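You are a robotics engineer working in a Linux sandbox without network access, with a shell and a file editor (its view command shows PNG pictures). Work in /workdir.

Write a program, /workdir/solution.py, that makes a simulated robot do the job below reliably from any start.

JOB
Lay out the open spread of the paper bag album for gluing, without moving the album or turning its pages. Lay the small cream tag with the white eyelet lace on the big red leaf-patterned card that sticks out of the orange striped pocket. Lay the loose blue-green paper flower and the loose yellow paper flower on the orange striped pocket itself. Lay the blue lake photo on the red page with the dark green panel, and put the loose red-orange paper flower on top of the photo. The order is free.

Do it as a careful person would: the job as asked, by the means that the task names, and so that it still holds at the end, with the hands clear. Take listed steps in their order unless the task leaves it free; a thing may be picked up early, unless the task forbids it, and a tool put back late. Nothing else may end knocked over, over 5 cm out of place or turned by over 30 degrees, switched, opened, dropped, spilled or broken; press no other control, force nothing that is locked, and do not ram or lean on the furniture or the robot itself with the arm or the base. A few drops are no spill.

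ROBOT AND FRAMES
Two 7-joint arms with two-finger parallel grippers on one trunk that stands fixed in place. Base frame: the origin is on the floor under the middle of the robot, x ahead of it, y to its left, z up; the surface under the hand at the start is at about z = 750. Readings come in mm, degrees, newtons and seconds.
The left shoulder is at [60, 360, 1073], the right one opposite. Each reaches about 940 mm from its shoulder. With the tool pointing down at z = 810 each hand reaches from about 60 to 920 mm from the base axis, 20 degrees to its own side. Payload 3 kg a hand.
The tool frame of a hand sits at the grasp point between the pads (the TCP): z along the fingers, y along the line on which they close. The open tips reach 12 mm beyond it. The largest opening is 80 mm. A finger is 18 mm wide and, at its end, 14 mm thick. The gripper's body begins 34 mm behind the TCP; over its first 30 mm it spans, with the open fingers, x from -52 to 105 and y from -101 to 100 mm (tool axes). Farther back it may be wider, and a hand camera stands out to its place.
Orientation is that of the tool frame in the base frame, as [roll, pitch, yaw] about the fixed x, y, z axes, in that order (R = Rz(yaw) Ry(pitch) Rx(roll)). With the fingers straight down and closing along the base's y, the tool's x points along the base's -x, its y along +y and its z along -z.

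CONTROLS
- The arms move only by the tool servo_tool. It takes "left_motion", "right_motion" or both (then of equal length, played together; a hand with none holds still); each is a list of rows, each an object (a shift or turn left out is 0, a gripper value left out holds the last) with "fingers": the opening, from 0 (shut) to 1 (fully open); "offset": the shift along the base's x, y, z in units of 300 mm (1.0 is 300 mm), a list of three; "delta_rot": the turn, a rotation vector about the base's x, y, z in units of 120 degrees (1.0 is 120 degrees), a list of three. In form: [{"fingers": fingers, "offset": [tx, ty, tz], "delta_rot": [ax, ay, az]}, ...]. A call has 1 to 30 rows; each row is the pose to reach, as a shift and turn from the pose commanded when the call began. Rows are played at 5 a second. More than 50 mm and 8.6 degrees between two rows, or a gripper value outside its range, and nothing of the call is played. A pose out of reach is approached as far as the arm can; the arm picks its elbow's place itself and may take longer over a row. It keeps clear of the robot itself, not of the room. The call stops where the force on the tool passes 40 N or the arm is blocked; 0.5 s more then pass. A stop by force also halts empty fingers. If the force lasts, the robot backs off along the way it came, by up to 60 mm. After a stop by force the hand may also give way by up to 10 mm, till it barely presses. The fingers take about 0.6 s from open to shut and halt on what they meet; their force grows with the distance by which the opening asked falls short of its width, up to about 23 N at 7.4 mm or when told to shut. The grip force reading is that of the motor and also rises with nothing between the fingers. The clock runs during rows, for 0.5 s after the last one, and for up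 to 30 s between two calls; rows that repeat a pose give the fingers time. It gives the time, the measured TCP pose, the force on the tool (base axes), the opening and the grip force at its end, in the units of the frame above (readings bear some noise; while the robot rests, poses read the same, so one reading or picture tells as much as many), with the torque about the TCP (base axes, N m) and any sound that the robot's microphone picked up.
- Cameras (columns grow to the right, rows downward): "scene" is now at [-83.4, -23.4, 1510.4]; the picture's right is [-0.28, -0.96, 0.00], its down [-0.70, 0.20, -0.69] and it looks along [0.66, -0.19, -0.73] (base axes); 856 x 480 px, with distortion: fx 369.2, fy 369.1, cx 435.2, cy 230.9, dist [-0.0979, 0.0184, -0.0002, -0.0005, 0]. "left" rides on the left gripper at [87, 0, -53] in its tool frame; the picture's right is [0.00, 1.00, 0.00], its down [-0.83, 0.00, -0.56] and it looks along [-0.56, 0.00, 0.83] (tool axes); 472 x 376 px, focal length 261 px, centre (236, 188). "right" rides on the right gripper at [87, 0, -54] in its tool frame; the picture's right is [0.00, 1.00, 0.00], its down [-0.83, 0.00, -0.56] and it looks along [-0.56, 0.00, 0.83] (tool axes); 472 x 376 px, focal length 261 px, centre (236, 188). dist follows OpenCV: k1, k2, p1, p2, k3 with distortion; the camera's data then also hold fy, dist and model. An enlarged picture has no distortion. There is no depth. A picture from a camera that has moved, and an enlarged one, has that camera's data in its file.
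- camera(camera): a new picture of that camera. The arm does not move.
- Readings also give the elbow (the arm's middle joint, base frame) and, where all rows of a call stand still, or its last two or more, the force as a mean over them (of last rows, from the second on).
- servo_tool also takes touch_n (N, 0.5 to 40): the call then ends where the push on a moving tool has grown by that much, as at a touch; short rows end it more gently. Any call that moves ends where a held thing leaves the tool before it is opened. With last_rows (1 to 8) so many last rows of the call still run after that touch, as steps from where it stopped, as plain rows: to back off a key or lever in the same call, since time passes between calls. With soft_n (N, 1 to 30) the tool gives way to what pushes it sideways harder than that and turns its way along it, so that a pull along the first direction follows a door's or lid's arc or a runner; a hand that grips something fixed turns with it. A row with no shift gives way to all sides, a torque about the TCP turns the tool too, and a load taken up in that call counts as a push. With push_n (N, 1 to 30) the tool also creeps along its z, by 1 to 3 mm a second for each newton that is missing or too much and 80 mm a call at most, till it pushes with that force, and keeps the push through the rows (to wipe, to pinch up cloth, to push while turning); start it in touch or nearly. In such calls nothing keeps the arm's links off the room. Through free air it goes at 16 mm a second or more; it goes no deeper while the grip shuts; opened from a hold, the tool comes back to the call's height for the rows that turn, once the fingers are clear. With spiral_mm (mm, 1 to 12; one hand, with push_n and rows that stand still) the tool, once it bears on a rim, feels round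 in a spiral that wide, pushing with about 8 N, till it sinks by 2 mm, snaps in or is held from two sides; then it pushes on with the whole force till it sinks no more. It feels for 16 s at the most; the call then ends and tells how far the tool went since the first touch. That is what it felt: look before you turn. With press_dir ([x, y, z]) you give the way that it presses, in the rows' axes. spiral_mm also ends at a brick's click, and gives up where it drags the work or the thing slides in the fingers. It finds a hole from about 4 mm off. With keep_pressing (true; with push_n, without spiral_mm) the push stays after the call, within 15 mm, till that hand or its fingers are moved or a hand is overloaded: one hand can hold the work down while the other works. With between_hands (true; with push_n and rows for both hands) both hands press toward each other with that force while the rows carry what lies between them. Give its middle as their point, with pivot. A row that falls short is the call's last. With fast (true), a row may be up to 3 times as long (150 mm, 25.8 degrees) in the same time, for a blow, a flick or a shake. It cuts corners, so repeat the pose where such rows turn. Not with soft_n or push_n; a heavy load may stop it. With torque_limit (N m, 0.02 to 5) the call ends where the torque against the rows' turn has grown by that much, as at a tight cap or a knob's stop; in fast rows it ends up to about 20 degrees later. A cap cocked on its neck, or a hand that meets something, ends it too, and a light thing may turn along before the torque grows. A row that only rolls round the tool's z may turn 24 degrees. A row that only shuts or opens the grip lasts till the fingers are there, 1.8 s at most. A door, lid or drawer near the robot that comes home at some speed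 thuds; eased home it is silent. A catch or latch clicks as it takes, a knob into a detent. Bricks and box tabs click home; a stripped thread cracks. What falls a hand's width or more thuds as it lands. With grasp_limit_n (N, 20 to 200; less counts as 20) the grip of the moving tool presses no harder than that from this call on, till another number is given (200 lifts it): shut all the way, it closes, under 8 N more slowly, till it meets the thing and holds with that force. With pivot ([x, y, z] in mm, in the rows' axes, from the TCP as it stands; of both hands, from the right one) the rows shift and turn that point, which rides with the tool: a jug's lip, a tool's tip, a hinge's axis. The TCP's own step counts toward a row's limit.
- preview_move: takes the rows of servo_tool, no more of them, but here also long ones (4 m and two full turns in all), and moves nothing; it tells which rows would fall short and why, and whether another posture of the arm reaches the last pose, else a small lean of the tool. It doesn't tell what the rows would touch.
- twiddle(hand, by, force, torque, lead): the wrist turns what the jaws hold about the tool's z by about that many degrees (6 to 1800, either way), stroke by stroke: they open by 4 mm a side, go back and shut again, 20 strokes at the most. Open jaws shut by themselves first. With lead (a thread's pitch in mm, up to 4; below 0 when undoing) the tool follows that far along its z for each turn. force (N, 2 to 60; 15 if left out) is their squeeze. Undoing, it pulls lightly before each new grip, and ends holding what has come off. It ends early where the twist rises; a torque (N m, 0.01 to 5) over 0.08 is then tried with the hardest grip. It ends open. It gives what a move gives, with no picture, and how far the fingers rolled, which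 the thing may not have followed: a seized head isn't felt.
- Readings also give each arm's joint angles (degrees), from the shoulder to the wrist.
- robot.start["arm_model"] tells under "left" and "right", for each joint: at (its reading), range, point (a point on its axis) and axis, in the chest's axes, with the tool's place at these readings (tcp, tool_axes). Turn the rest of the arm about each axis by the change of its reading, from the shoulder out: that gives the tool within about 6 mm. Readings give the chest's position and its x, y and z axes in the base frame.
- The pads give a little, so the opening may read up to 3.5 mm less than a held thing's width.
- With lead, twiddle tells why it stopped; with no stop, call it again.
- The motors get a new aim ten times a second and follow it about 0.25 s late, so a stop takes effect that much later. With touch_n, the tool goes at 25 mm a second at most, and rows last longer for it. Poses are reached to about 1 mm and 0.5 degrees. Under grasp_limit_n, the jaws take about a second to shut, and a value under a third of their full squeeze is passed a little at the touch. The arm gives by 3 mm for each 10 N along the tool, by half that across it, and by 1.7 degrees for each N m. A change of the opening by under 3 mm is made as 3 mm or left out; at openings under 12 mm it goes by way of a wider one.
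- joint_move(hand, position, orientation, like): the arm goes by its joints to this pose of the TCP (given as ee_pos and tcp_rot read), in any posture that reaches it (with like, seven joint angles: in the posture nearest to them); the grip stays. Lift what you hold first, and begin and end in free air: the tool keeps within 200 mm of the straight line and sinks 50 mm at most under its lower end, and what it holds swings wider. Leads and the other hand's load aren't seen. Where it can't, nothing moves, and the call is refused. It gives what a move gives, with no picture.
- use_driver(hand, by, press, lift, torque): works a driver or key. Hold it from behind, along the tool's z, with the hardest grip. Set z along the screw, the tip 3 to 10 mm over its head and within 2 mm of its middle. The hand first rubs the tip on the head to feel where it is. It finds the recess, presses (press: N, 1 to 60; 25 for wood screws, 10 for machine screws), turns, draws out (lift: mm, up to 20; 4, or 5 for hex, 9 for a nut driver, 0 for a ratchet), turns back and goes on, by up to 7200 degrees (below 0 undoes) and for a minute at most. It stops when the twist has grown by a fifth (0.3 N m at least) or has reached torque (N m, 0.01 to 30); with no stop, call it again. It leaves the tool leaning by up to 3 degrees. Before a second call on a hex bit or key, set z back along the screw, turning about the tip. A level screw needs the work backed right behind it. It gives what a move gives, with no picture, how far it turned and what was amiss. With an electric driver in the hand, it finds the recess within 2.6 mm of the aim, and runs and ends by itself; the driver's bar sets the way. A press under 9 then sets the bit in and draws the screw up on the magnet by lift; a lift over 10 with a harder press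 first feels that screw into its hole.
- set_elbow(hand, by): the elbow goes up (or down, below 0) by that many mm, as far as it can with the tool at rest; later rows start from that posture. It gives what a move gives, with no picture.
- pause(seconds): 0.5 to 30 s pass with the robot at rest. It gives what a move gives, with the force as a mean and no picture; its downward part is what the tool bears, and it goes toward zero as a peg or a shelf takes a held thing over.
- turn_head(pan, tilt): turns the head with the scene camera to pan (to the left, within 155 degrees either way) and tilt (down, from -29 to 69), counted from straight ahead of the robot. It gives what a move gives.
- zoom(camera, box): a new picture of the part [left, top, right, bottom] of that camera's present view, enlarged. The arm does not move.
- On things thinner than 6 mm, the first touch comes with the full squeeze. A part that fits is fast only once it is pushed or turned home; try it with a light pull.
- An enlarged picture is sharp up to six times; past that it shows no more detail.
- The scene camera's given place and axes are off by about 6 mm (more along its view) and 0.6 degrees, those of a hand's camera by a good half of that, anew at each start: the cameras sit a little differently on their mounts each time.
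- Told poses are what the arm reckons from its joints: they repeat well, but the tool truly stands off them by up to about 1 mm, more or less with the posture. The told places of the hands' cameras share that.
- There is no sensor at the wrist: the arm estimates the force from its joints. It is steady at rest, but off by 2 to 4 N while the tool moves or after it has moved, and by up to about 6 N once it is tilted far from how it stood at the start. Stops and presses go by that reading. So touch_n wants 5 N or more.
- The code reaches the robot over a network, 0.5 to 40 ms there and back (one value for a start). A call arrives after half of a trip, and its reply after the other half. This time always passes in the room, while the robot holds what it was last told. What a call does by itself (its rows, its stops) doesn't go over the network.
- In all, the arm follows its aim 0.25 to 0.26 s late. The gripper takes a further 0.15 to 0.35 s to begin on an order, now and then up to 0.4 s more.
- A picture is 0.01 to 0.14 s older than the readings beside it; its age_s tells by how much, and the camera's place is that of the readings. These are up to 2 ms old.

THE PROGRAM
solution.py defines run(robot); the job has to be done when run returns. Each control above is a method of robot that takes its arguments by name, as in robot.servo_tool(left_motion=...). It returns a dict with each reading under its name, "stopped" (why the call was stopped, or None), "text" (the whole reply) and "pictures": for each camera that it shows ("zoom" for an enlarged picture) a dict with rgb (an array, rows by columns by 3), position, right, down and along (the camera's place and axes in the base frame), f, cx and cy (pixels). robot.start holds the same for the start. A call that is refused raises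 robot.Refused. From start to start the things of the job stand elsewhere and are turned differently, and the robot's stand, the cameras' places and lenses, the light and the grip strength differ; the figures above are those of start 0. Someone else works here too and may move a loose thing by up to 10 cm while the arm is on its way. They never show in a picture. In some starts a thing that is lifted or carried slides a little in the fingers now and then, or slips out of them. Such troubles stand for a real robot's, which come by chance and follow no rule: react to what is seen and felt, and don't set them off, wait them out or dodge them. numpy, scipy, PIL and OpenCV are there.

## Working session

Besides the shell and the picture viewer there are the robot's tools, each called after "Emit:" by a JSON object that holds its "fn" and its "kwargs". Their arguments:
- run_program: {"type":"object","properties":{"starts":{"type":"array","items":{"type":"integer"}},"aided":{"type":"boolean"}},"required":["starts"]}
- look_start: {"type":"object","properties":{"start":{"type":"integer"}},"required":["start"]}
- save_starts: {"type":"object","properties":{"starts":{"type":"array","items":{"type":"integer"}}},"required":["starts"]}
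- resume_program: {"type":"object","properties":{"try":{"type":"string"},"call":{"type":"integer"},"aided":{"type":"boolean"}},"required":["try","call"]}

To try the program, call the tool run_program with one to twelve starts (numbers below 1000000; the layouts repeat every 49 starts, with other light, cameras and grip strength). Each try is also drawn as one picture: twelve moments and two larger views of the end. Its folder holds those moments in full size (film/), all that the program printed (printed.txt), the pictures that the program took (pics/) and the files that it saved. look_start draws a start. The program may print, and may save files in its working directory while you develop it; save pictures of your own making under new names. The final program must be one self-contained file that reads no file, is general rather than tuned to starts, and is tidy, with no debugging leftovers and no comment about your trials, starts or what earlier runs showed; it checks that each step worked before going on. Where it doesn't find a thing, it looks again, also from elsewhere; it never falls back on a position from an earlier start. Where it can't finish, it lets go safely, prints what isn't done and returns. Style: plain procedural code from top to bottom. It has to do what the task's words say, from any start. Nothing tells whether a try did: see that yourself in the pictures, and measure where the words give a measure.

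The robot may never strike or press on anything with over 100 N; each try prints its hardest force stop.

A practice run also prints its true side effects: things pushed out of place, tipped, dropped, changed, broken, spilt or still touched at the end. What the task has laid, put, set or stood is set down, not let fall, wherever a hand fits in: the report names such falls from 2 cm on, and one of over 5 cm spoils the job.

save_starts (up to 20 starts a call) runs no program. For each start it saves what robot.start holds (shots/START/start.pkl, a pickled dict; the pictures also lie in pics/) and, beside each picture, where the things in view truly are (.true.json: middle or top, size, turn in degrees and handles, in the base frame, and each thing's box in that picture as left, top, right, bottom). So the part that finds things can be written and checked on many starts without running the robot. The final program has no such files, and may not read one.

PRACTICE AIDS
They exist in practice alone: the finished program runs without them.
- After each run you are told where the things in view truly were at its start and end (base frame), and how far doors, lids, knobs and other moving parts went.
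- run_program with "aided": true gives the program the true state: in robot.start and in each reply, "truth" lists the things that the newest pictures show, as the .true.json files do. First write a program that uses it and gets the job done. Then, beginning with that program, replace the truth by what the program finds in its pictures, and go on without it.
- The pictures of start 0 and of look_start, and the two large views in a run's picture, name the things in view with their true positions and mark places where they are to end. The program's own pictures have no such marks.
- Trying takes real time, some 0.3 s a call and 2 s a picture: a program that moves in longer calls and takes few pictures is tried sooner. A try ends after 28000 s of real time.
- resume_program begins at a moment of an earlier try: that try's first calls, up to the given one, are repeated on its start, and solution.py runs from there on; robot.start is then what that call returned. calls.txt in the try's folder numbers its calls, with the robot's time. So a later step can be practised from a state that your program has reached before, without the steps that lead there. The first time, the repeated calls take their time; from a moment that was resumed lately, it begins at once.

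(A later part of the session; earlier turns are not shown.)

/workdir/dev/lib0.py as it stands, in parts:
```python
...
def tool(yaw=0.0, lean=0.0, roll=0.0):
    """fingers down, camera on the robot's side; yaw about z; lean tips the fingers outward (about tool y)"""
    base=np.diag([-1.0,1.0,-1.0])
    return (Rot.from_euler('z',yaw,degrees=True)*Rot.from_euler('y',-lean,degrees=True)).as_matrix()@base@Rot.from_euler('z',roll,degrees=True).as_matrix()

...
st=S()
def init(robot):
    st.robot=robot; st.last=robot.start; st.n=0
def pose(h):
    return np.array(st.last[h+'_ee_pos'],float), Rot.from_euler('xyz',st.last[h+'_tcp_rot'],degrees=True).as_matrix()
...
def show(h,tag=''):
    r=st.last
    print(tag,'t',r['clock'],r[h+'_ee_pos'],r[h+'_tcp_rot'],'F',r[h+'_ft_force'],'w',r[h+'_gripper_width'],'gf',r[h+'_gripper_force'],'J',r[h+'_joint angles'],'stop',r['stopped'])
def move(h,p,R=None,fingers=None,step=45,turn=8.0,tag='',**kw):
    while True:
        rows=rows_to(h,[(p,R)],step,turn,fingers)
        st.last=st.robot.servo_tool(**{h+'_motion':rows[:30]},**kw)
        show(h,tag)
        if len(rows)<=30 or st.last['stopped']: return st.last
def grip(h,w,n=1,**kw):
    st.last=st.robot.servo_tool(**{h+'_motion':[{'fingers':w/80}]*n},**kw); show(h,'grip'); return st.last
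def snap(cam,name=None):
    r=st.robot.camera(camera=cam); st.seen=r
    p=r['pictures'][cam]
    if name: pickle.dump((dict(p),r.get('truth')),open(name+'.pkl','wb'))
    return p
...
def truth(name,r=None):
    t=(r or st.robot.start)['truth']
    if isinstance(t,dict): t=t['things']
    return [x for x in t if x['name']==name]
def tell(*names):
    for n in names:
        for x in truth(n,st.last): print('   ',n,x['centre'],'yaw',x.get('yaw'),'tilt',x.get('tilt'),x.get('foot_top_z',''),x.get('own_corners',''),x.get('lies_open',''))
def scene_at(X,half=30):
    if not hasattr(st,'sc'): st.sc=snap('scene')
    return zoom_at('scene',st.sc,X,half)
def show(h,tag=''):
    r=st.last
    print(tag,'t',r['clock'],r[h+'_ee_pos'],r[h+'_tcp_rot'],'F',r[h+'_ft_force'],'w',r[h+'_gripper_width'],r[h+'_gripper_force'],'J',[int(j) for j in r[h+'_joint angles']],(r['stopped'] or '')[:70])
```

View /workdir/tmp/s.png

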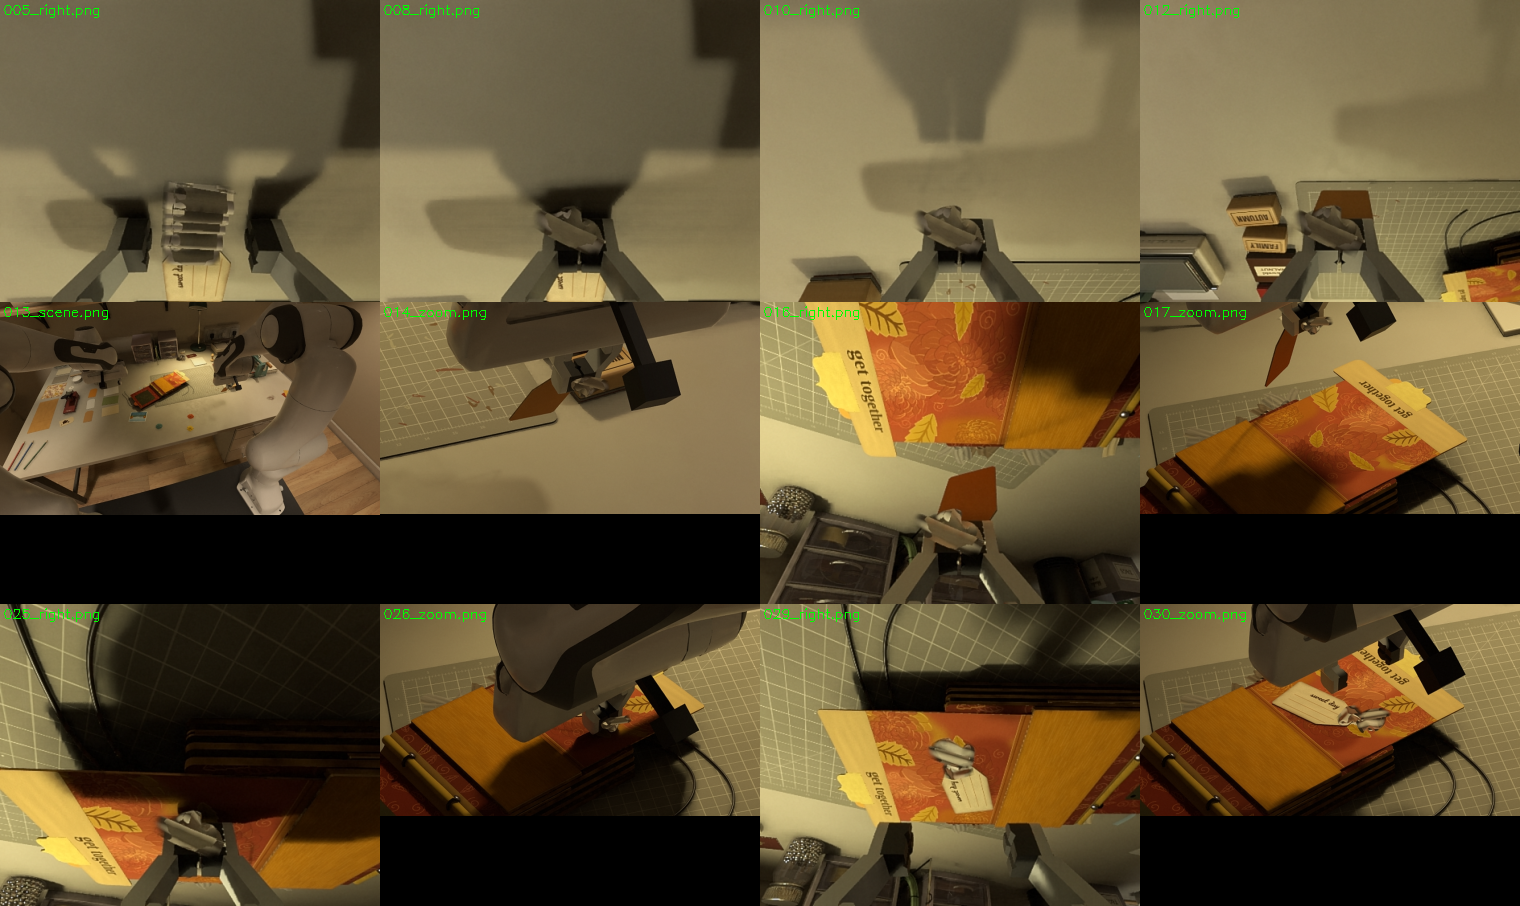

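```bash
cd /workdir; cat > dev/e4.py <<'E'
def flat(psi,pitch,up=1):
    z=np.array([1.,0,0]); y=np.array([0,0,up]); x=np.cross(y,z)
    return (Rot.from_euler('z',psi,degrees=True)*Rot.from_euler('y',pitch,degrees=True)).as_matrix()@np.stack([x,y,z],1)
def run(robot):
    init(robot)
    page=np.array(truth('striped album page')[0]['centre']); edge=page[0]-445
    ph=truth('old lake photo')[0]; h='left'; c=np.array(ph['centre'])
    a=(ph['yaw']+90)%180-90
    R=tool(a,0)
    move(h,c+[0,0,60],R,fingers=30)
    move(h,c+[0,0,22],R)
    move(h,c,R,step=3,touch_n=5,tag='touch')
    p,_=pose(h)
    move(h,[edge+70,100,p[2]],tool(0,0),step=15,turn=5,push_n=5); tell('old lake photo')
    p,_=pose(h)
    move(h,[edge+14,100,p[2]],tool(0,0),step=10,turn=5,push_n=5); tell('old lake photo')
    snap(h)
    move(h,[edge+14,100,860],tool(0,0),step=30); tell('old lake photo')
    snap(h)
    move(h,[450,420,950],tool(0,0),fingers=80)
    c=np.array(truth('old lake photo',st.last)[0]['centre'])
    h='right'; al=20
    R=flat(0,al); L=102-8
    far=c+[51,0,0]; g=far-R[:,2]*L
    st.last=robot.joint_move(hand=h,position=(g+[-40,0,130]).tolist(),orientation=Rot.from_matrix(flat(0,45)).as_euler('xyz',degrees=True).tolist(),like=[90,25,-10,135,-90,50,-100]); show(h)
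    move(h,g+[-45,0,40],R,step=20)
    move(h,g+[-45,0,-5],R,step=20)
    snap(h); scene_at(c,50)
    move(h,g+[0,0,-5],R,step=10)
    snap(h); tell('old lake photo')
    for w in (60,40,20):
        move(h,g,R,fingers=w); tell('old lake photo')
    grip(h,0); tell('old lake photo')
    snap(h); scene_at(c,50)
    move(h,g+[20,0,30],R,step=10); tell('old lake photo')
    snap(h)
    red=np.array(truth('red album page')[0]['centre']); v=np.array([.911,.411,0]); w=np.array([-.411,.911,0])
    far=red-12*v+15*w+51*v; far[2]=768
    R=flat(24.3,48)
    g=far-R[:,2]*L
    move(h,g+[-100,-50,30],R,step=25); tell('old lake photo')
    move(h,g+[0,0,15],R,step=25); tell('old lake photo')
    snap(h); scene_at(red,40)
    move(h,g,R,step=3); tell('old lake photo')
    # lower the near edge on the lower finger
    for gam,be,op in((44,50,12),(38,52,24),(32,54,36),(26,54,48),(20,54,60),(15,54,72),(11,54,80)):
        R=flat(24.3,be)
        near=far+102*(-v*np.cos(np.radians(gam))+np.array([0,0,1])*np.sin(np.radians(gam)))
        lap=20 if gam>40 else 12
        g=near+R[:,1]*op/2+R[:,2]*(lap-12)
        move(h,g,R,fingers=op,step=8); tell('old lake photo')
    snap(h); scene_at(red,40)
    for k in(6,12,18,30):
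        move(h,g-v*k,R,step=3); tell('old lake photo')
    move(h,g-v*60+[0,0,80],R); tell('old lake photo')
    snap(h); scene_at(red,40)
E
cat dev/lib0.py dev/e4.py > solution.py
```

```text
(no output)
```

Emit:
{"fn": "run_program", "kwargs": {"starts": [0], "aided": true}}

```text
start 0: the program ran to its end; ended at 50 s after 46 calls; force stops 4, the hardest at 51 N; side effects: none; picture: runs/007_start0/film.png
truly, at the start (base frame, mm): paper flower middle [489.0, 13.0, 752.0], turned -59.0 degrees; striped album page middle [810.0, -83.0, 782.0], turned to -0.0 degrees (shut 0.0, open 180.0); lace tag middle [601.0, -426.0, 751.0], turned 179.0 degrees; floral pull-out card middle [854.0, -161.0, 784.0], turned -66.0 degrees; old lake photo middle [595.0, 125.0, 750.0], turned 76.0 degrees; red album page middle [744.0, 63.0, 766.0], turned to 180.5 degrees (shut 0.0, open 180.0); paper flower middle [427.0, -152.0, 752.0], turned 84.0 degrees; paper flower middle [508.0, -178.0, 752.0], turned 166.0 degrees; eyelet lace middle [547.0, -427.0, 754.0], its own corners [[574.0, -413.0, 759.0], [523.0, -409.0, 754.0], [519.0, -439.0, 755.0], [574.0, -443.0, 757.0]], 72% lying open; chipboard card middle [695.0, 295.0, 750.0], turned -87.0 degrees; album tie middle [743.0, 181.0, 752.0]; album tie middle [762.0, 174.0, 752.0]; journal card middle [735.0, 80.0, 766.0], turned 114.0 degrees; album cover middle [742.0, 63.0, 756.0], turned to 180.5 degrees (shut 0.0, open 180.0); chipboard card middle [790.0, 300.0, 750.0], turned -94.0 degrees; rubber stamp middle [675.0, -525.0, 764.0], turned -84.0 degrees
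truly, at the end (base frame, mm): paper flower middle [488.0, 11.0, 752.0], turned -56.0 degrees; striped album page middle [810.0, -83.0, 782.0], turned to -0.0 degrees (shut 0.0, open 180.0); floral pull-out card middle [854.0, -161.0, 784.0], turned -66.0 degrees; old lake photo middle [430.0, 90.0, 750.0], turned 50.0 degrees; red album page middle [744.0, 63.0, 766.0], turned to 180.5 degrees (shut 0.0, open 180.0); paper flower middle [427.0, -152.0, 752.0], turned 84.0 degrees; paper flower middle [508.0, -178.0, 752.0], turned 166.0 degrees; journal card middle [735.0, 80.0, 766.0], turned 114.0 degrees; album cover middle [742.0, 63.0, 756.0], turned to 180.5 degrees (shut 0.0, open 180.0); album tie middle [743.0, 181.0, 752.0]; album tie middle [762.0, 174.0, 752.0]; olive album page middle [807.0, -83.0, 773.0], turned to -0.0 degrees (shut 0.0, open 180.0); brown album page middle [808.0, -83.0, 764.0], turned to -0.0 degrees (shut 0.0, open 180.0); paper bag album middle [806.0, -80.0, 767.0], turned -66.0 degrees; chipboard card middle [695.0, 295.0, 750.0], turned -87.0 degrees; album tie middle [759.0, -207.0, 753.0]
truly, parts that move: striped album page turns from 0 (shut) to 180 (open) degrees: -0 at the start, -0 to -0 on the way, -0 at the end; red album page turns from 0 (shut) to 180 (open) degrees: 180.5 at the start, 180.5 to 180.5 on the way, 180.5 at the end; album cover turns from 0 (shut) to 180 (open) degrees: 180.5 at the start, 180.5 to 180.5 on the way, 180.5 at the end; olive album page turns from 0 (shut) to 180 (open) degrees: -0 at the start, -0 to -0 on the way, -0 at the end; brown album page turns from 0 (shut) to 180 (open) degrees: -0 at the start, -0 to -0 on the way, -0 at the end
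w 50.0 tilt 0 [750.0, 751.0]  
 t 34.2 [715.8, 66.9, 838.6] [137.9, -0.2, 114.2] F [0.5, -0.8, 2.2] w 0.0 18.1 J [53, 73, -50, 52, -114, -31, -110] 
    old lake photo [430.0, 90.0, 750.0] yaw 50.0 tilt 0 [750.0, 751.0]  
 t 36.3 [714.5, 65.9, 837.0] [139.8, 0.2, 114.5] F [-0.4, -1.8, 1.1] w 11.9 0.1 J [42, 73, -22, 36, -162, -33, -82] 
    old lake photo [430.0, 90.0, 750.0] yaw 50.0 tilt 0 [750.0, 751.0]  
 t 37.5 [714.4, 65.9, 837.1] [139.8, 0.2, 114.5] F [-0.4, -2.1, 0.6] w 24.1 0.0 J [42, 73, -22, 36, -162, -33, -82] 
    old lake photo [430.0, 90.0, 750.0] yaw 50.0 tilt 0 [750.0, 751.0]  
 t 38.9 [710.9, 64.0, 835.7] [140.5, 0.3, 114.5] F [0.3, -2.5, 2.0] w 36.0 0.0 J [42, 72, -22, 38, -162, -32, -83] 
    old lake photo [430.0, 90.0, 750.0] yaw 50.0 tilt 0 [750.0, 751.0]  
 t 40.2 [709.9, 63.1, 834.5] [140.9, -0.1, 114.5] F [0.8, -2.4, 2.1] w 47.9 0.1 J [42, 72, -21, 38, -162, -32, -83] 
    old lake photo [430.0, 90.0, 750.0] yaw 50.0 tilt 0 [750.0, 751.0]  
 t 41.4 [708.7, 62.6, 833.8] [140.9, -0.1, 114.5] F [0.3, -2.5, 1.4] w 59.8 0.1 J [42, 71, -21, 40, -162, -32, -84] 
    old lake photo [430.0, 90.0, 750.0] yaw 50.0 tilt 0 [750.0, 751.0]  
 t 42.6 [708.6, 61.6, 831.7] [140.9, -0.1, 114.5] F [-0.2, -2.6, 1.5] w 72.1 0.1 J [42, 70, -21, 41, -162, -31, -84] 
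    old lake photo [430.0, 90.0, 750.0] yaw 50.0 tilt 0 [750.0, 751.0]  
 t 43.9 [708.1, 62.1, 829.7] [141.6, 0.0, 114.5] F [-0.4, -2.8, 1.8] w 79.9 0.1 J [42, 73, -21, 37, -162, -33, -83] 
    old lake photo [430.0, 90.0, 750.0] yaw 50.0 tilt 0 [750.0, 751.0]  
 t 45.1 [706.1, 61.0, 825.1] [141.6, 0.0, 114.5] F [-0.1, -1.6, 2.0] w 79.9 0.0 J [42, 71, -21, 41, -162, -31, -84] 
    old lake photo [430.0, 90.0, 750.0] yaw 50.0 tilt 0 [750.0, 751.0]  
 t 46.2 [703.3, 59.6, 821.8] [142.4, 0.1, 114.5] F [0.6, -0.8, 0.8] w 79.9 0.2 J [42, 71, -21, 40, -162, -32, -84] 
    old lake photo [430.0, 90.0, 750.0] yaw 50.0 tilt 0 [750.0, 751.0]  
 t 47.7 [695.3, 57.7, 810.6] [143.8, -0.5, 113.9] F [1.1, -2.7, 1.5] w 79.9 0.1 J [42, 71, -21, 42, -161, -32, -84] 
    old lake photo [430.0, 90.0, 750.0] yaw 50.0 tilt 0 [750.0, 751.0]  
 t 49.3 [684.0, 52.3, 811.0] [144.2, 0.2, 114.4] F [0.8, -1.2, 0.8] w 79.9 0.1 J [46, 66, -27, 54, -150, -28, -93] 
    old lake photo [430.0, 90.0, 750.0] yaw 50.0 tilt 0 [750.0, 751.0]  
 t 50.2 [657.7, 39.3, 890.6] [144.2, 0.2, 114.4] F [0.4, -2.5, 0.2] w 79.9 0.3 J [53, 52, -33, 71, -143, -28, -101] 
    old lake photo [430.0, 90.0, 750.0] yaw 50.0 tilt 0 [750.0, 751.0]
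```

```bash
cd /workdir; head -36 runs/007_start0/printed.txt; python3 dev/vis.py runs/007_start0 4 380 :8
```

```text
 t 2.5 [594.7, 124.6, 810.1] [-179.9, -0.1, -103.6] F [1.3, 0.4, 2.1] w 29.9 0.1 J [27, 30, -3, 119, 3, 30, 97] 
 t 3.4 [595.6, 125.7, 772.0] [-179.9, -0.1, -104.3] F [0.6, 0.8, 0.1] w 29.9 0.1 J [26, 35, -3, 118, 3, 26, 96] 
touch t 5.0 [595.6, 125.5, 763.4] [-180.0, -0.1, -104.3] F [1.7, 1.3, 1.9] w 29.9 0.1 J [26, 36, -2, 117, 4, 26, 96] stopped in row 5 (left hand): the force on the tool changed by as much
 t 8.7 [435.0, 99.4, 763.1] [-180.0, 0.5, -179.8] F [3.8, 0.3, 3.6] w 29.9 0.1 J [22, 24, 8, 142, -18, 12, 48] 
    old lake photo [480.0, 89.0, 750.0] yaw 49.0 tilt 0 [750.0, 751.0]  
 t 10.4 [378.2, 100.4, 763.0] [-180.0, -0.3, 179.7] F [3.4, -1.3, 3.3] w 29.9 0.3 J [26, 21, 8, 150, -18, 9, 52] 
    old lake photo [431.0, 90.0, 750.0] yaw 50.0 tilt 0 [750.0, 751.0]  
 t 11.8 [379.2, 99.9, 858.4] [180.0, 0.0, -179.9] F [0.4, 0.4, -0.8] w 29.9 0.0 J [18, 2, 20, 154, -2, 23, 40] 
    old lake photo [430.0, 90.0, 750.0] yaw 50.0 tilt 0 [750.0, 751.0]  
 t 14.1 [449.7, 420.0, 950.7] [-179.9, 0.1, -179.9] F [2.1, -0.7, 0.9] w 79.6 0.1 J [-2, -15, -6, 155, -2, 39, -6] 
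 t 18.1 [352.3, 89.9, 912.2] [134.9, 0.1, 90.1] F [2.6, -2.0, 1.1] w 79.9 0.0 J [50, 10, 13, 135, -79, 42, -140] 
 t 19.6 [348.4, 90.3, 822.6] [110.3, -0.4, 89.9] F [-1.2, -1.7, 0.7] w 79.9 0.1 J [64, 30, 9, 130, -100, 69, -111] 
 t 20.8 [347.2, 90.4, 776.5] [109.9, 0.3, 89.8] F [-1.4, -2.3, 2.0] w 79.9 0.1 J [65, 38, 9, 126, -102, 71, -107] 
 t 22.5 [369.3, 89.8, 776.1] [112.8, 0.9, 90.5] F [-4.2, -2.0, 2.2] w 79.9 0.1 J [62, 37, 8, 126, -104, 66, -110] stopped in row 5 (right hand): the force on the tool passed its limit 
    old lake photo [430.0, 90.0, 750.0] yaw 50.0 tilt 0 [750.0, 751.0]  
 t 23.5 [368.9, 89.9, 771.3] [114.3, 0.8, 90.5] F [-4.1, -0.3, 3.4] w 72.8 0.0 J [61, 37, 8, 125, -104, 65, -110] stopped in row 1 (right hand): the force on the tool passed its limit 
    old lake photo [430.0, 90.0, 750.0] yaw 50.0 tilt 0 [750.0, 751.0]  
 t 24.5 [363.4, 89.5, 769.6] [113.9, 0.8, 90.6] F [-2.1, -1.9, 0.0] w 47.3 0.9 J [62, 37, 8, 126, -104, 65, -109] stopped in row 1 (right hand): the force on the tool passed its limit 
    old lake photo [430.0, 90.0, 750.0] yaw 50.0 tilt 0 [750.0, 751.0]  
 t 25.4 [369.8, 89.3, 772.5] [113.6, 0.6, 90.4] F [-4.0, -2.8, 1.5] w 79.6 0.0 J [62, 37, 8, 126, -104, 65, -109] stopped in row 1 (right hand): the force on the tool passed its limit 
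    old lake photo [430.0, 90.0, 750.0] yaw 50.0 tilt 0 [750.0, 751.0]  
grip t 26.8 [370.7, 89.2, 772.1] [112.9, 0.8, 90.8] F [0.0, -2.9, 1.0] w 0.0 18.5 J [62, 37, 7, 126, -105, 66, -109] 
    old lake photo [430.0, 90.0, 750.0] yaw 50.0 tilt 0 [750.0, 751.0]  
 t 28.5 [412.4, 89.2, 812.1] [110.2, 0.2, 89.9] F [-0.7, -1.4, -0.2] w 0.0 18.4 J [60, 33, 5, 125, -106, 65, -112] 
    old lake photo [430.0, 90.0, 750.0] yaw 50.0 tilt 0 [750.0, 751.0]  
 t 30.9 [615.7, 17.7, 868.3] [137.9, -0.2, 114.3] F [0.0, -1.1, -1.9] w 0.0 18.5 J [37, 34, -9, 103, -122, -1, -139] 
    old lake photo [430.0, 90.0, 750.0] yaw 50.0 tilt 0 [750.0, 751.0]  
 t 32.6 [716.0, 66.2, 851.8] [138.0, -0.2, 114.3] F [-0.4, -0.9, 0.4] w 0.0 17.6 J [53, 72, -51, 52, -115, -32, -109] 
    old lake photo [430.0, 90.0, 750.0] yaw 50.0 tilt 0 [750.0, 751.0]  
 t 34.2 [715.8, 66.9, 838.6] [137.9, -0.2, 114.2] F [0.5, -0.8, 2.2] w 0.0 18.1 J [53, 73, -50, 52, -114, -31, -110] 
    old lake photo [430.0, 90.0, 750.0] yaw 50.0 tilt 0 [750.0, 751.0]  
 t 36.3 [714.5, 65.9, 837.0] [139.8, 0.2, 114.5] F [-0.4, -1.8, 1.1] w 11.9 0.1 J [42, 73, -22, 36, -162, -33, -82] 
    old lake photo [430.0, 90.0, 750.0] yaw 50.0 tilt 0 [750.0, 751.0]  
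 t 37.5 [714.4, 65.9, 837.1] [139.8, 0.2, 114.5] F [-0.4, -2.1, 0.6] w 24.1 0.0 J [42, 73, -22, 36, -162, -33, -82] 
    old lake photo [430.0, 90.0, 750.0] yaw 50.0 tilt 0 [750.0, 751.0]  
 t 38.9 [710.9, 64.0, 835.7] [140.5, 0.3, 114.5] F [0.3, -2.5, 2.0] w 36.0 0.0 J [42, 72, -22, 38, -162, -32, -83] 
```

View /workdir/tmp/s.png

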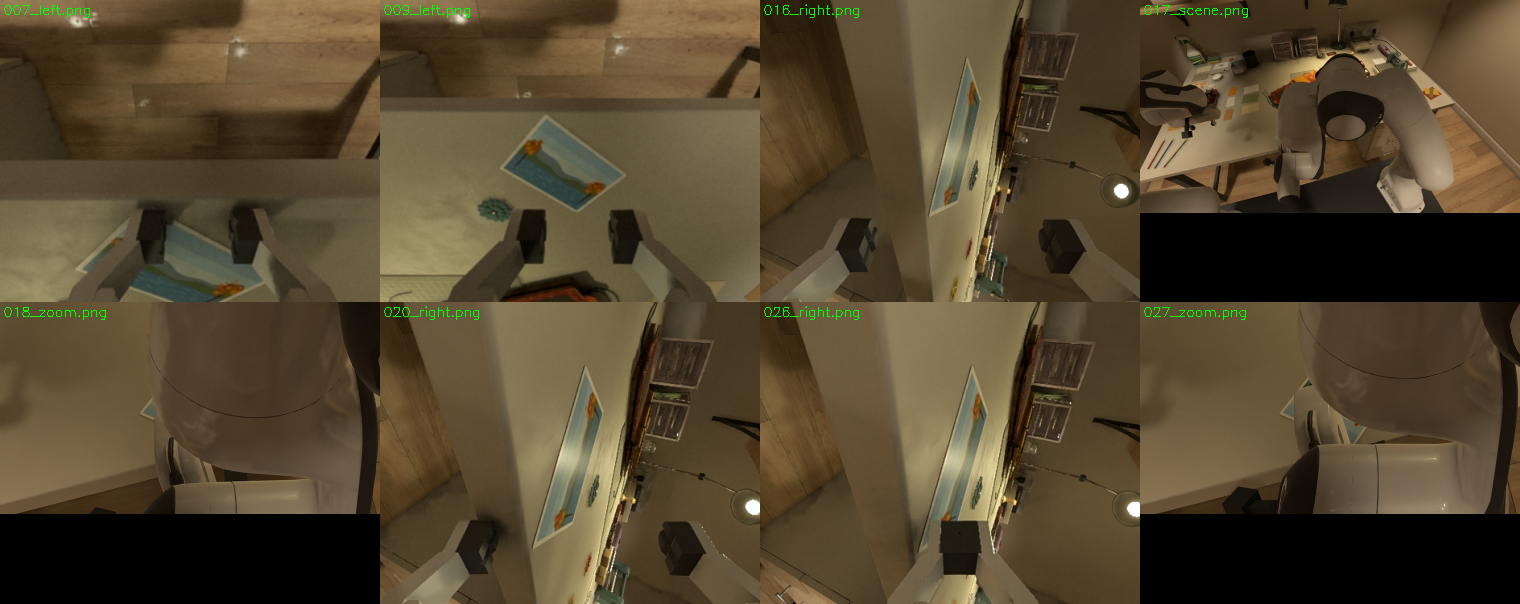

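```bash
cd /workdir; cat > dev/e4.py <<'E'
def flat(psi,pitch,up=1):
    z=np.array([1.,0,0]); y=np.array([0,0,up]); x=np.cross(y,z)
    return (Rot.from_euler('z',psi,degrees=True)*Rot.from_euler('y',pitch,degrees=True)).as_matrix()@np.stack([x,y,z],1)
def run(robot):
    init(robot)
    page=np.array(truth('striped album page')[0]['centre']); edge=page[0]-445
    ph=truth('old lake photo')[0]; h='left'; c=np.array(ph['centre'])
    a=(ph['yaw']+110)%180-110
    R=tool(a,0); UP=-1
    move(h,c+[0,0,60],R,fingers=30)
    move(h,c+[0,0,22],R)
    move(h,c,R,step=3,touch_n=5,tag='touch')
    p,_=pose(h)
    move(h,p,R,push_n=10)
    p,_=pose(h)
    move(h,[edge+70,100,p[2]],tool(0,0),step=15,turn=5,push_n=10); tell('old lake photo')
    p,_=pose(h)
    move(h,[edge+14,20,p[2]],tool(0,0),step=10,turn=5,push_n=10); tell('old lake photo')
    move(h,[edge+14,20,860],tool(0,0),step=30); tell('old lake photo')
    snap(h)
    c=np.array(truth('old lake photo',st.last)[0]['centre'])
    if c[0]>edge+20: return
    al=20
    R=flat(0,al,UP); L=102-8
    far=c+[51,0,0]; g=far-R[:,2]*L
    move(h,g+[0,0,130],tool(-90,0),fingers=80)
    move(h,g+[-45,0,60],R,step=20)
    move(h,g+[-45,0,-5],R,step=20)
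    snap(h)
    if move(h,g+[0,0,-5],R,step=5,touch_n=8)['stopped']: return
    snap(h); tell('old lake photo')
    for w in (60,40,20):
        move(h,g,R,fingers=w); tell('old lake photo')
    grip(h,0); tell('old lake photo')
    snap(h)
    move(h,g+[20,0,30],R,step=10); tell('old lake photo')
    snap(h)
    red=np.array(truth('red album page')[0]['centre']); v=np.array([.911,.411,0]); w=np.array([-.411,.911,0])
    far=red-12*v+15*w-51*w; far[2]=768
    AZ=24.3-90
    R=flat(AZ,48,UP)
    g=far-R[:,2]*L
    move(h,[480,80,880],flat(0,80,UP),step=25); tell('old lake photo')
    move(h,g+[-40,0,60],flat(AZ,75,UP),step=25); tell('old lake photo')
    move(h,g+[0,0,15],R,step=25); tell('old lake photo')
    snap(h); scene_at(red,40)
    move(h,g,R,step=3); tell('old lake photo')
    for gam,be,op in((44,50,12),(38,52,24),(32,54,36),(26,54,48),(20,54,60),(15,54,72),(11,54,80)):
        R=flat(AZ,be,UP)
        near=far+102*(w*np.cos(np.radians(gam))+np.array([0,0,1])*np.sin(np.radians(gam)))
        lap=20 if gam>40 else 12
        g=near+UP*R[:,1]*op/2+R[:,2]*(lap-12)
        if move(h,g,R,fingers=op,step=8)['stopped']: break
        tell('old lake photo')
    snap(h); scene_at(red,40)
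    for k in(6,12,18,30):
        move(h,g+w*k,R,step=3); tell('old lake photo')
    move(h,g+w*60+[0,0,80],R); tell('old lake photo')
    snap(h); scene_at(red,40)
E
cat dev/lib0.py dev/e4.py > solution.py
```

```text
(no output)
```

Emit:
{"fn": "run_program", "kwargs": {"starts": [0], "aided": true}}

```text
start 0: the program ran to its end; ended at 15 s after 8 calls; force stops 0; side effects: none; picture: runs/008_start0/film.png
truly, at the start (base frame, mm): paper flower middle [489.0, 13.0, 752.0], turned -59.0 degrees; striped album page middle [810.0, -83.0, 782.0], turned to -0.0 degrees (shut 0.0, open 180.0); lace tag middle [601.0, -426.0, 751.0], turned 179.0 degrees; floral pull-out card middle [854.0, -161.0, 784.0], turned -66.0 degrees; old lake photo middle [595.0, 125.0, 750.0], turned 76.0 degrees; red album page middle [744.0, 63.0, 766.0], turned to 180.5 degrees (shut 0.0, open 180.0); paper flower middle [427.0, -152.0, 752.0], turned 84.0 degrees; paper flower middle [508.0, -178.0, 752.0], turned 166.0 degrees; eyelet lace middle [547.0, -427.0, 754.0], its own corners [[574.0, -413.0, 759.0], [523.0, -409.0, 754.0], [519.0, -439.0, 755.0], [574.0, -443.0, 757.0]], 72% lying open; chipboard card middle [695.0, 295.0, 750.0], turned -87.0 degrees; album tie middle [743.0, 181.0, 752.0]; album tie middle [762.0, 174.0, 752.0]; journal card middle [735.0, 80.0, 766.0], turned 114.0 degrees; album cover middle [742.0, 63.0, 756.0], turned to 180.5 degrees (shut 0.0, open 180.0); chipboard card middle [790.0, 300.0, 750.0], turned -94.0 degrees; rubber stamp middle [675.0, -525.0, 764.0], turned -84.0 degrees
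truly, at the end (base frame, mm): paper flower middle [489.0, 13.0, 752.0], turned -59.0 degrees; striped album page middle [810.0, -83.0, 782.0], turned to -0.0 degrees (shut 0.0, open 180.0); lace tag middle [601.0, -426.0, 751.0], turned 179.0 degrees; floral pull-out card middle [854.0, -161.0, 784.0], turned -66.0 degrees; old lake photo middle [397.0, 45.0, 750.0], turned 141.0 degrees; red album page middle [744.0, 63.0, 766.0], turned to 180.5 degrees (shut 0.0, open 180.0); paper flower middle [427.0, -152.0, 752.0], turned 84.0 degrees; paper flower middle [508.0, -178.0, 752.0], turned 166.0 degrees; eyelet lace middle [547.0, -427.0, 754.0], its own corners [[574.0, -413.0, 759.0], [523.0, -409.0, 754.0], [519.0, -439.0, 755.0], [574.0, -443.0, 757.0]], 72% lying open; rubber stamp middle [675.0, -525.0, 764.0], turned -84.0 degrees; rubber stamp middle [735.0, -522.0, 764.0], turned -95.0 degrees; album tie middle [759.0, -207.0, 753.0]; album tie middle [778.0, -230.0, 753.0]; journal card middle [735.0, 80.0, 766.0], turned 114.0 degrees; album cover middle [742.0, 63.0, 756.0], turned to 180.5 degrees (shut 0.0, open 180.0); grid craft mat middle [809.0, -229.0, 751.0], turned -90.0 degrees
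truly, parts that move: striped album page turns from 0 (shut) to 180 (open) degrees: -0 at the start, -0 to -0 on the way, -0 at the end; red album page turns from 0 (shut) to 180 (open) degrees: 180.5 at the start, 180.5 to 180.5 on the way, 180.5 at the end; album cover turns from 0 (shut) to 180 (open) degrees: 180.5 at the start, 180.5 to 180.5 on the way, 180.5 at the end
 t 3.1 [595.3, 125.1, 810.4] [179.8, 0.1, 75.8] F [1.9, 0.4, 0.8] w 29.9 0.1 J [4, 31, 18, 118, -17, 31, -68] 
 t 3.9 [595.2, 124.5, 772.6] [-179.8, 0.1, 75.9] F [1.2, 1.5, 1.8] w 29.9 0.1 J [6, 36, 16, 117, -19, 28, -66] 
touch t 5.3 [594.9, 125.1, 763.4] [-179.8, 0.1, 76.0] F [1.5, 1.8, 3.1] w 29.9 0.1 J [6, 37, 15, 116, -20, 28, -66] stopped in row 5 (left hand): the force on the tool changed by as much
 t 6.0 [595.3, 124.9, 763.3] [179.7, -0.2, 76.3] F [1.6, 0.2, 5.8] w 29.9 0.1 J [7, 37, 15, 117, -20, 27, -65] 
 t 11.0 [436.2, 99.3, 763.1] [-179.8, 0.4, -180.0] F [4.9, -1.3, 10.0] w 29.6 0.0 J [39, 24, -3, 143, 6, 12, 29] 
    old lake photo [452.0, 115.0, 750.0] yaw 140.0 tilt 0 [750.0, 751.0]  
 t 13.5 [378.2, 21.5, 763.2] [179.9, -0.1, -179.8] F [3.9, 4.7, 9.4] w 29.6 0.1 J [51, 25, -3, 141, 6, 13, 42] 
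    old lake photo [398.0, 45.0, 750.0] yaw 141.0 tilt 0 [750.0, 751.0]  
 t 14.8 [378.5, 19.5, 857.1] [179.9, -0.2, -179.9] F [2.3, -0.6, -0.7] w 29.9 0.1 J [53, 9, -6, 143, 2, 26, 45] 
    old lake photo [397.0, 45.0, 750.0] yaw 141.0 tilt 0 [750.0, 751.0]
```

```bash
cd /workdir; cat > dev/e5.py <<'E'
def ph():
    x=truth('old lake photo',st.last or st.robot.start)[0]; return np.array(x['centre']),x['yaw']
def show(h,tag=''): pass
def trial(op,along,push,dp,da,step,turn):
    h='left'; c,a=ph(); a0=(a+along+110+da/2+50)%180-110-da/2-50
    R=tool(a0,0)
    move(h,c+[0,0,30],R,fingers=op); move(h,c+[0,0,18],R)
    move(h,c,R,step=3,touch_n=5)
    p,_=pose(h); move(h,p,R,push_n=push); move(h,p,R,push_n=push)
    p,_=pose(h); t=st.last['clock']
    r=move(h,p+[dp[0],dp[1],0],tool(a0+da,0),step=step,turn=turn,push_n=push)
    c2,a2=ph(); p2,_=pose(h)
    print('op',op,'along',along,'push',push,'step',step,turn,'asked',dp,da,'got',(c2-c)[:2],round((a2-a+180)%360-180),'F',r['left_ft_force'],'T',r['left_wrist_torque'],'dt',round(r['clock']-t,1),r['stopped'])
    move(h,p2+[0,0,20])
def run(robot):
    init(robot)
    trial(50,0,10,(-100,130),0,15,5)
    trial(50,0,10,(0,130),0,5,5)
    trial(50,0,18,(0,-130),0,15,5)
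    trial(0,0,10,(0,130),0,15,5)
    trial(50,0,10,(0,-130),0,40,5)
    trial(50,0,10,(0,0),-60,15,5)
    trial(50,0,18,(0,0),60,15,5)
    trial(74,90,10,(0,0),-60,15,5)
    trial(74,90,18,(0,0),60,15,5)
    trial(74,90,12,(0,100),60,15,5)
    trial(74,90,12,(0,-100),-60,15,2.5)
E
cat dev/lib0.py dev/e5.py > solution.py
```

```text
(no output)
```

Emit:
{"fn": "run_program", "kwargs": {"starts": [0], "aided": true}}

```text
start 0: the program ran to its end; ended at 102 s after 77 calls; force stops 2, the hardest at 40 N; side effects: none; picture: runs/009_start0/film.png
truly, at the start (base frame, mm): paper flower middle [489.0, 13.0, 752.0], turned -59.0 degrees; striped album page middle [810.0, -83.0, 782.0], turned to -0.0 degrees (shut 0.0, open 180.0); lace tag middle [601.0, -426.0, 751.0], turned 179.0 degrees; floral pull-out card middle [854.0, -161.0, 784.0], turned -66.0 degrees; old lake photo middle [595.0, 125.0, 750.0], turned 76.0 degrees; red album page middle [744.0, 63.0, 766.0], turned to 180.5 degrees (shut 0.0, open 180.0); paper flower middle [427.0, -152.0, 752.0], turned 84.0 degrees; paper flower middle [508.0, -178.0, 752.0], turned 166.0 degrees; eyelet lace middle [547.0, -427.0, 754.0], its own corners [[574.0, -413.0, 759.0], [523.0, -409.0, 754.0], [519.0, -439.0, 755.0], [574.0, -443.0, 757.0]], 72% lying open; chipboard card middle [695.0, 295.0, 750.0], turned -87.0 degrees; album tie middle [743.0, 181.0, 752.0]; album tie middle [762.0, 174.0, 752.0]; journal card middle [735.0, 80.0, 766.0], turned 114.0 degrees; album cover middle [742.0, 63.0, 756.0], turned to 180.5 degrees (shut 0.0, open 180.0); chipboard card middle [790.0, 300.0, 750.0], turned -94.0 degrees; rubber stamp middle [675.0, -525.0, 764.0], turned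 -84.0 degrees
truly, at the end (base frame, mm): paper flower middle [489.0, 13.0, 752.0], turned -59.0 degrees; striped album page middle [810.0, -83.0, 782.0], turned to -0.0 degrees (shut 0.0, open 180.0); lace tag middle [601.0, -426.0, 751.0], turned 179.0 degrees; floral pull-out card middle [854.0, -161.0, 784.0], turned -66.0 degrees; old lake photo middle [525.0, 283.0, 750.0], turned 34.0 degrees; red album page middle [744.0, 63.0, 766.0], turned to 180.5 degrees (shut 0.0, open 180.0); paper flower middle [427.0, -152.0, 752.0], turned 84.0 degrees; paper flower middle [508.0, -178.0, 752.0], turned 166.0 degrees; chipboard card middle [695.0, 295.0, 750.0], turned -87.0 degrees; chipboard tag middle [685.0, 430.0, 750.0], turned -2.0 degrees; eyelet lace middle [547.0, -427.0, 754.0], its own corners [[574.0, -413.0, 759.0], [523.0, -409.0, 754.0], [519.0, -439.0, 755.0], [574.0, -443.0, 757.0]], 72% lying open; album tie middle [743.0, 181.0, 752.0]; album tie middle [762.0, 174.0, 752.0]; chipboard card middle [790.0, 300.0, 750.0], turned -94.0 degrees; journal card middle [735.0, 80.0, 766.0], turned 114.0 degrees; album cover middle [742.0, 63.0, 756.0], turned to 180.5 degrees (shut 0.0, open 180.0)
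truly, parts that move: striped album page turns from 0 (shut) to 180 (open) degrees: -0 at the start, -0 to -0 on the way, -0 at the end; red album page turns from 0 (shut) to 180 (open) degrees: 180.5 at the start, 180.5 to 180.5 on the way, 180.5 at the end; album cover turns from 0 (shut) to 180 (open) degrees: 180.5 at the start, 180.5 to 180.5 on the way, 180.5 at the end
op 50 along 0 push 10 step 15 5 asked (-100, 130) 0 got [-77. 111.] -3 F [3.9, -3.2, 8.6] T [-0.16, -0.26, 0.07] dt 2.7 None
op 50 along 0 push 10 step 5 5 asked (0, 130) 0 got [  4. 122.] 0 F [1.7, -4.9, 8.8] T [0.11, 0.07, 0.18] dt 5.7 None
op 50 along 0 push 18 step 15 5 asked (0, -130) 0 got [  1. -49.] 1 F [0.9, 1.1, -0.2] T [-0.3, -0.05, 0.03] dt 1.6 stopped in row 6 (left hand): the force on the tool passed its limit at 40 N (the readings are from after the stop); the commanded pose is now the measured one
op 0 along 0 push 10 step 15 5 asked (0, 130) 0 got [  5. 100.] 1 F [0.8, -3.6, 11.0] T [-0.09, 0.0, 0.1] dt 2.4 None
op 50 along 0 push 10 step 40 5 asked (0, -130) 0 got [  1. -25.] -1 F [1.0, -0.5, 0.6] T [0.01, 0.01, 0.16] dt 1.0 stopped in row 3 (left hand): the force on the tool passed its limit at 40 N (the readings are from after the stop); the commanded pose is now the measured one
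op 50 along 0 push 10 step 15 5 asked (0, 0) -60 got [-6. -3.] -26 F [1.0, -1.7, 10.9] T [-0.13, 0.14, 0.2] dt 3.2 None
op 50 along 0 push 18 step 15 5 asked (0, 0) 60 got [ 3. -5.] 36 F [3.6, 0.9, 16.5] T [-0.15, 0.26, -0.06] dt 3.1 None
op 74 along 90 push 10 step 15 5 asked (0, 0) -60 got [0. 2.] -49 F [2.8, -1.7, 12.8] T [-0.19, 0.31, 0.23] dt 3.1 None
op 74 along 90 push 18 step 15 5 asked (0, 0) 60 got [2. 0.] 58 F [0.7, 1.0, 18.9] T [-0.26, -0.12, -0.17] dt 2.9 None
op 74 along 90 push 12 step 15 5 asked (0, 100) 60 got [0. 0.] 0 F [1.3, 0.9, 2.3] T [-0.26, 0.05, 0.1] dt 0.7 None
op 74 along 90 push 12 step 15 2.5 asked (0, -100) -60 got [  2. -97.] -59 F [2.2, 4.7, 12.6] T [-0.29, 0.22, 0.03] dt 5.5 None
```

```bash
cd /workdir; python3 - <<'E'
s=open('dev/e4.py').read()
a=s.index("    ph=truth('old lake photo')[0]"); b=s.index("    snap(h)\n    c=np.array(truth")
s=s[:a]+'''    h='left'
    def ph():
        x=truth('old lake photo',st.last)[0]; return np.array(x['centre']),x['yaw']
    def drag(c,a0,op,to,a1):
        R=tool(a0,0)
        move(h,c+[0,0,50],R,fingers=op); move(h,c+[0,0,18],R,step=20)
        move(h,c,R,step=3,touch_n=5,tag='touch')
        p,_=pose(h); move(h,p,R,push_n=12)
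        p,_=pose(h)
        move(h,[to[0],to[1],p[2]],tool(a1,0),step=5,turn=2.5,push_n=12); tell('old lake photo')
        move(h,pose(h)[0]+[0,0,50],step=15)
    c,a=ph(); a=(a+90)%180-90
    drag(c,a-90,64,(edge+130,130),-90)
    c,a=ph(); a=(a+90)%180-90
    drag(c,a-90,64,(edge+75,20),-90)
    c,a=ph(); a=(a+90)%180-90
    drag(c+[10,0,0],a,40,(edge+13+10-2,20),0)
    UP=-1
'''+s[b:]
open('dev/e4.py','w').write(s)
E
cat dev/lib0.py dev/e4.py > solution.py
```

```text
(no output)
```

Emit:
{"fn": "run_program", "kwargs": {"starts": [0], "aided": true}}

```text
start 0: the program ran to its end; ended at 121 s after 101 calls; force stops 0; side effects: none; picture: runs/010_start0/film.png
truly, at the start (base frame, mm): paper flower middle [489.0, 13.0, 752.0], turned -59.0 degrees; striped album page middle [810.0, -83.0, 782.0], turned to -0.0 degrees (shut 0.0, open 180.0); lace tag middle [601.0, -426.0, 751.0], turned 179.0 degrees; floral pull-out card middle [854.0, -161.0, 784.0], turned -66.0 degrees; old lake photo middle [595.0, 125.0, 750.0], turned 76.0 degrees; red album page middle [744.0, 63.0, 766.0], turned to 180.5 degrees (shut 0.0, open 180.0); paper flower middle [427.0, -152.0, 752.0], turned 84.0 degrees; paper flower middle [508.0, -178.0, 752.0], turned 166.0 degrees; eyelet lace middle [547.0, -427.0, 754.0], its own corners [[574.0, -413.0, 759.0], [523.0, -409.0, 754.0], [519.0, -439.0, 755.0], [574.0, -443.0, 757.0]], 72% lying open; chipboard card middle [695.0, 295.0, 750.0], turned -87.0 degrees; album tie middle [743.0, 181.0, 752.0]; album tie middle [762.0, 174.0, 752.0]; journal card middle [735.0, 80.0, 766.0], turned 114.0 degrees; album cover middle [742.0, 63.0, 756.0], turned to 180.5 degrees (shut 0.0, open 180.0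); chipboard card middle [790.0, 300.0, 750.0], turned -94.0 degrees; rubber stamp middle [675.0, -525.0, 764.0], turned -84.0 degrees
truly, at the end (base frame, mm): paper flower middle [483.0, -34.0, 752.0], turned -34.0 degrees; striped album page middle [810.0, -83.0, 782.0], turned to -0.0 degrees (shut 0.0, open 180.0); lace tag middle [601.0, -426.0, 751.0], turned 179.0 degrees; floral pull-out card middle [853.0, -161.0, 784.0], turned -66.0 degrees; old lake photo middle [721.0, 61.0, 769.0], turned -63.0 degrees; red album page middle [744.0, 63.0, 766.0], turned to 180.5 degrees (shut 0.0, open 180.0); paper flower middle [427.0, -152.0, 752.0], turned 84.0 degrees; paper flower middle [508.0, -178.0, 752.0], turned 166.0 degrees; journal card middle [735.0, 79.0, 766.0], turned 114.0 degrees; album cover middle [742.0, 63.0, 756.0], turned to 180.5 degrees (shut 0.0, open 180.0); album tie middle [743.0, 181.0, 752.0]; album tie middle [762.0, 174.0, 752.0]; chipboard card middle [695.0, 295.0, 750.0], turned -87.0 degrees; olive album page middle [807.0, -83.0, 773.0], turned to -0.0 degrees (shut 0.0, open 180.0); paper bag album middle [806.0, -80.0, 767.0], turned -66.0 degrees; brown album page middle [808.0, -83.0, 764.0], turned to -0.0 degrees (shut 0.0, open 180.0)
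truly, parts that move: striped album page turns from 0 (shut) to 180 (open) degrees: -0 at the start, -0 to -0 on the way, -0 at the end; red album page turns from 0 (shut) to 180 (open) degrees: 180.5 at the start, 180.5 to 180.5 on the way, 180.5 at the end; album cover turns from 0 (shut) to 180 (open) degrees: 180.5 at the start, 178.7 to 180.5 on the way, 180.5 at the end; olive album page turns from 0 (shut) to 180 (open) degrees: -0 at the start, -0 to -0 on the way, -0 at the end; brown album page turns from 0 (shut) to 180 (open) degrees: -0 at the start, -0 to -0 on the way, -0 at the end
[709.0, 82.7, 842.3] [-138.3, -0.1, -151.7] F [-2.4, 1.6, 3.0] w 0.3 23.4 J [-4, 63, 29, 63, -164, -33, -159] 
    old lake photo [725.0, 52.0, 805.0] yaw -61.0 tilt 47 [767.0, 843.0]  
 t 108.7 [708.9, 82.9, 840.2] [-138.5, 0.2, -151.7] F [-0.7, 1.3, 1.6] w 12.2 0.1 J [-4, 63, 28, 63, -164, -32, -159] 
    old lake photo [725.0, 54.0, 803.0] yaw -61.0 tilt 42 [769.0, 838.0]  
 t 109.9 [708.9, 82.9, 840.2] [-138.5, 0.2, -151.7] F [-0.8, 1.2, 1.5] w 24.1 0.0 J [-4, 63, 28, 63, -164, -32, -159] 
    old lake photo [724.0, 56.0, 801.0] yaw -62.0 tilt 38 [769.0, 833.0]  
 t 111.2 [709.2, 83.9, 839.4] [-138.9, 0.6, -152.0] F [-0.5, 1.1, 1.1] w 36.4 0.1 J [-4, 63, 28, 63, -164, -33, -159] 
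    old lake photo [723.0, 57.0, 798.0] yaw -62.0 tilt 34 [769.0, 826.0]  
 t 112.4 [708.6, 84.0, 837.9] [-138.9, 0.6, -152.0] F [0.0, 1.8, 1.5] w 48.3 0.1 J [-4, 63, 28, 63, -164, -32, -159] 
    old lake photo [723.0, 57.0, 794.0] yaw -62.0 tilt 29 [769.0, 819.0]  
 t 113.6 [708.3, 85.3, 836.4] [-139.2, 0.9, -152.5] F [0.1, 1.4, 1.0] w 60.2 0.1 J [-3, 63, 28, 63, -164, -32, -160] 
    old lake photo [722.0, 58.0, 790.0] yaw -63.0 tilt 24 [769.0, 810.0]  
 t 114.9 [708.2, 85.2, 834.4] [-139.6, 1.3, -152.5] F [0.6, 0.5, 1.0] w 72.4 0.0 J [-3, 63, 27, 63, -164, -32, -160] 
    old lake photo [721.0, 61.0, 769.0] yaw -63.0 tilt 1 [768.0, 770.0]  
 t 116.1 [707.4, 85.1, 831.6] [-139.6, 1.3, -152.5] F [0.6, 1.3, 0.9] w 79.9 0.0 J [-3, 64, 27, 63, -164, -32, -160] 
    old lake photo [721.0, 61.0, 769.0] yaw -63.0 tilt 1 [768.0, 770.0]  
 t 117.1 [707.7, 85.8, 829.6] [-140.0, 1.6, -152.5] F [0.4, 1.7, 0.9] w 79.9 0.0 J [-3, 64, 27, 63, -164, -32, -160] 
    old lake photo [721.0, 61.0, 769.0] yaw -63.0 tilt 1 [768.0, 770.0]  
 t 118.0 [706.7, 87.6, 826.5] [-140.3, 1.3, -152.5] F [1.0, 1.5, 1.4] w 79.9 0.1 J [-3, 64, 27, 63, -164, -32, -160] 
    old lake photo [721.0, 61.0, 769.0] yaw -63.0 tilt 1 [768.0, 770.0]  
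 t 118.9 [706.3, 90.3, 824.0] [-140.7, 1.6, -153.1] F [0.7, -0.1, 1.9] w 79.9 0.1 J [-3, 64, 26, 63, -164, -32, -160] 
    old lake photo [721.0, 61.0, 769.0] yaw -63.0 tilt 1 [768.0, 770.0]  
 t 120.0 [705.0, 94.7, 821.5] [-140.7, 1.6, -153.0] F [0.8, 0.2, 1.4] w 79.9 0.1 J [-4, 64, 27, 64, -164, -32, -161] 
    old lake photo [721.0, 61.0, 769.0] yaw -63.0 tilt 1 [768.0, 770.0]  
 t 121.0 [701.8, 101.1, 829.6] [-141.2, 1.8, -153.3] F [0.4, 1.0, 0.8] w 79.9 0.0 J [-4, 62, 27, 65, -164, -32, -161] 
    old lake photo [721.0, 61.0, 769.0] yaw -63.0 tilt 1 [768.0, 770.0]
```

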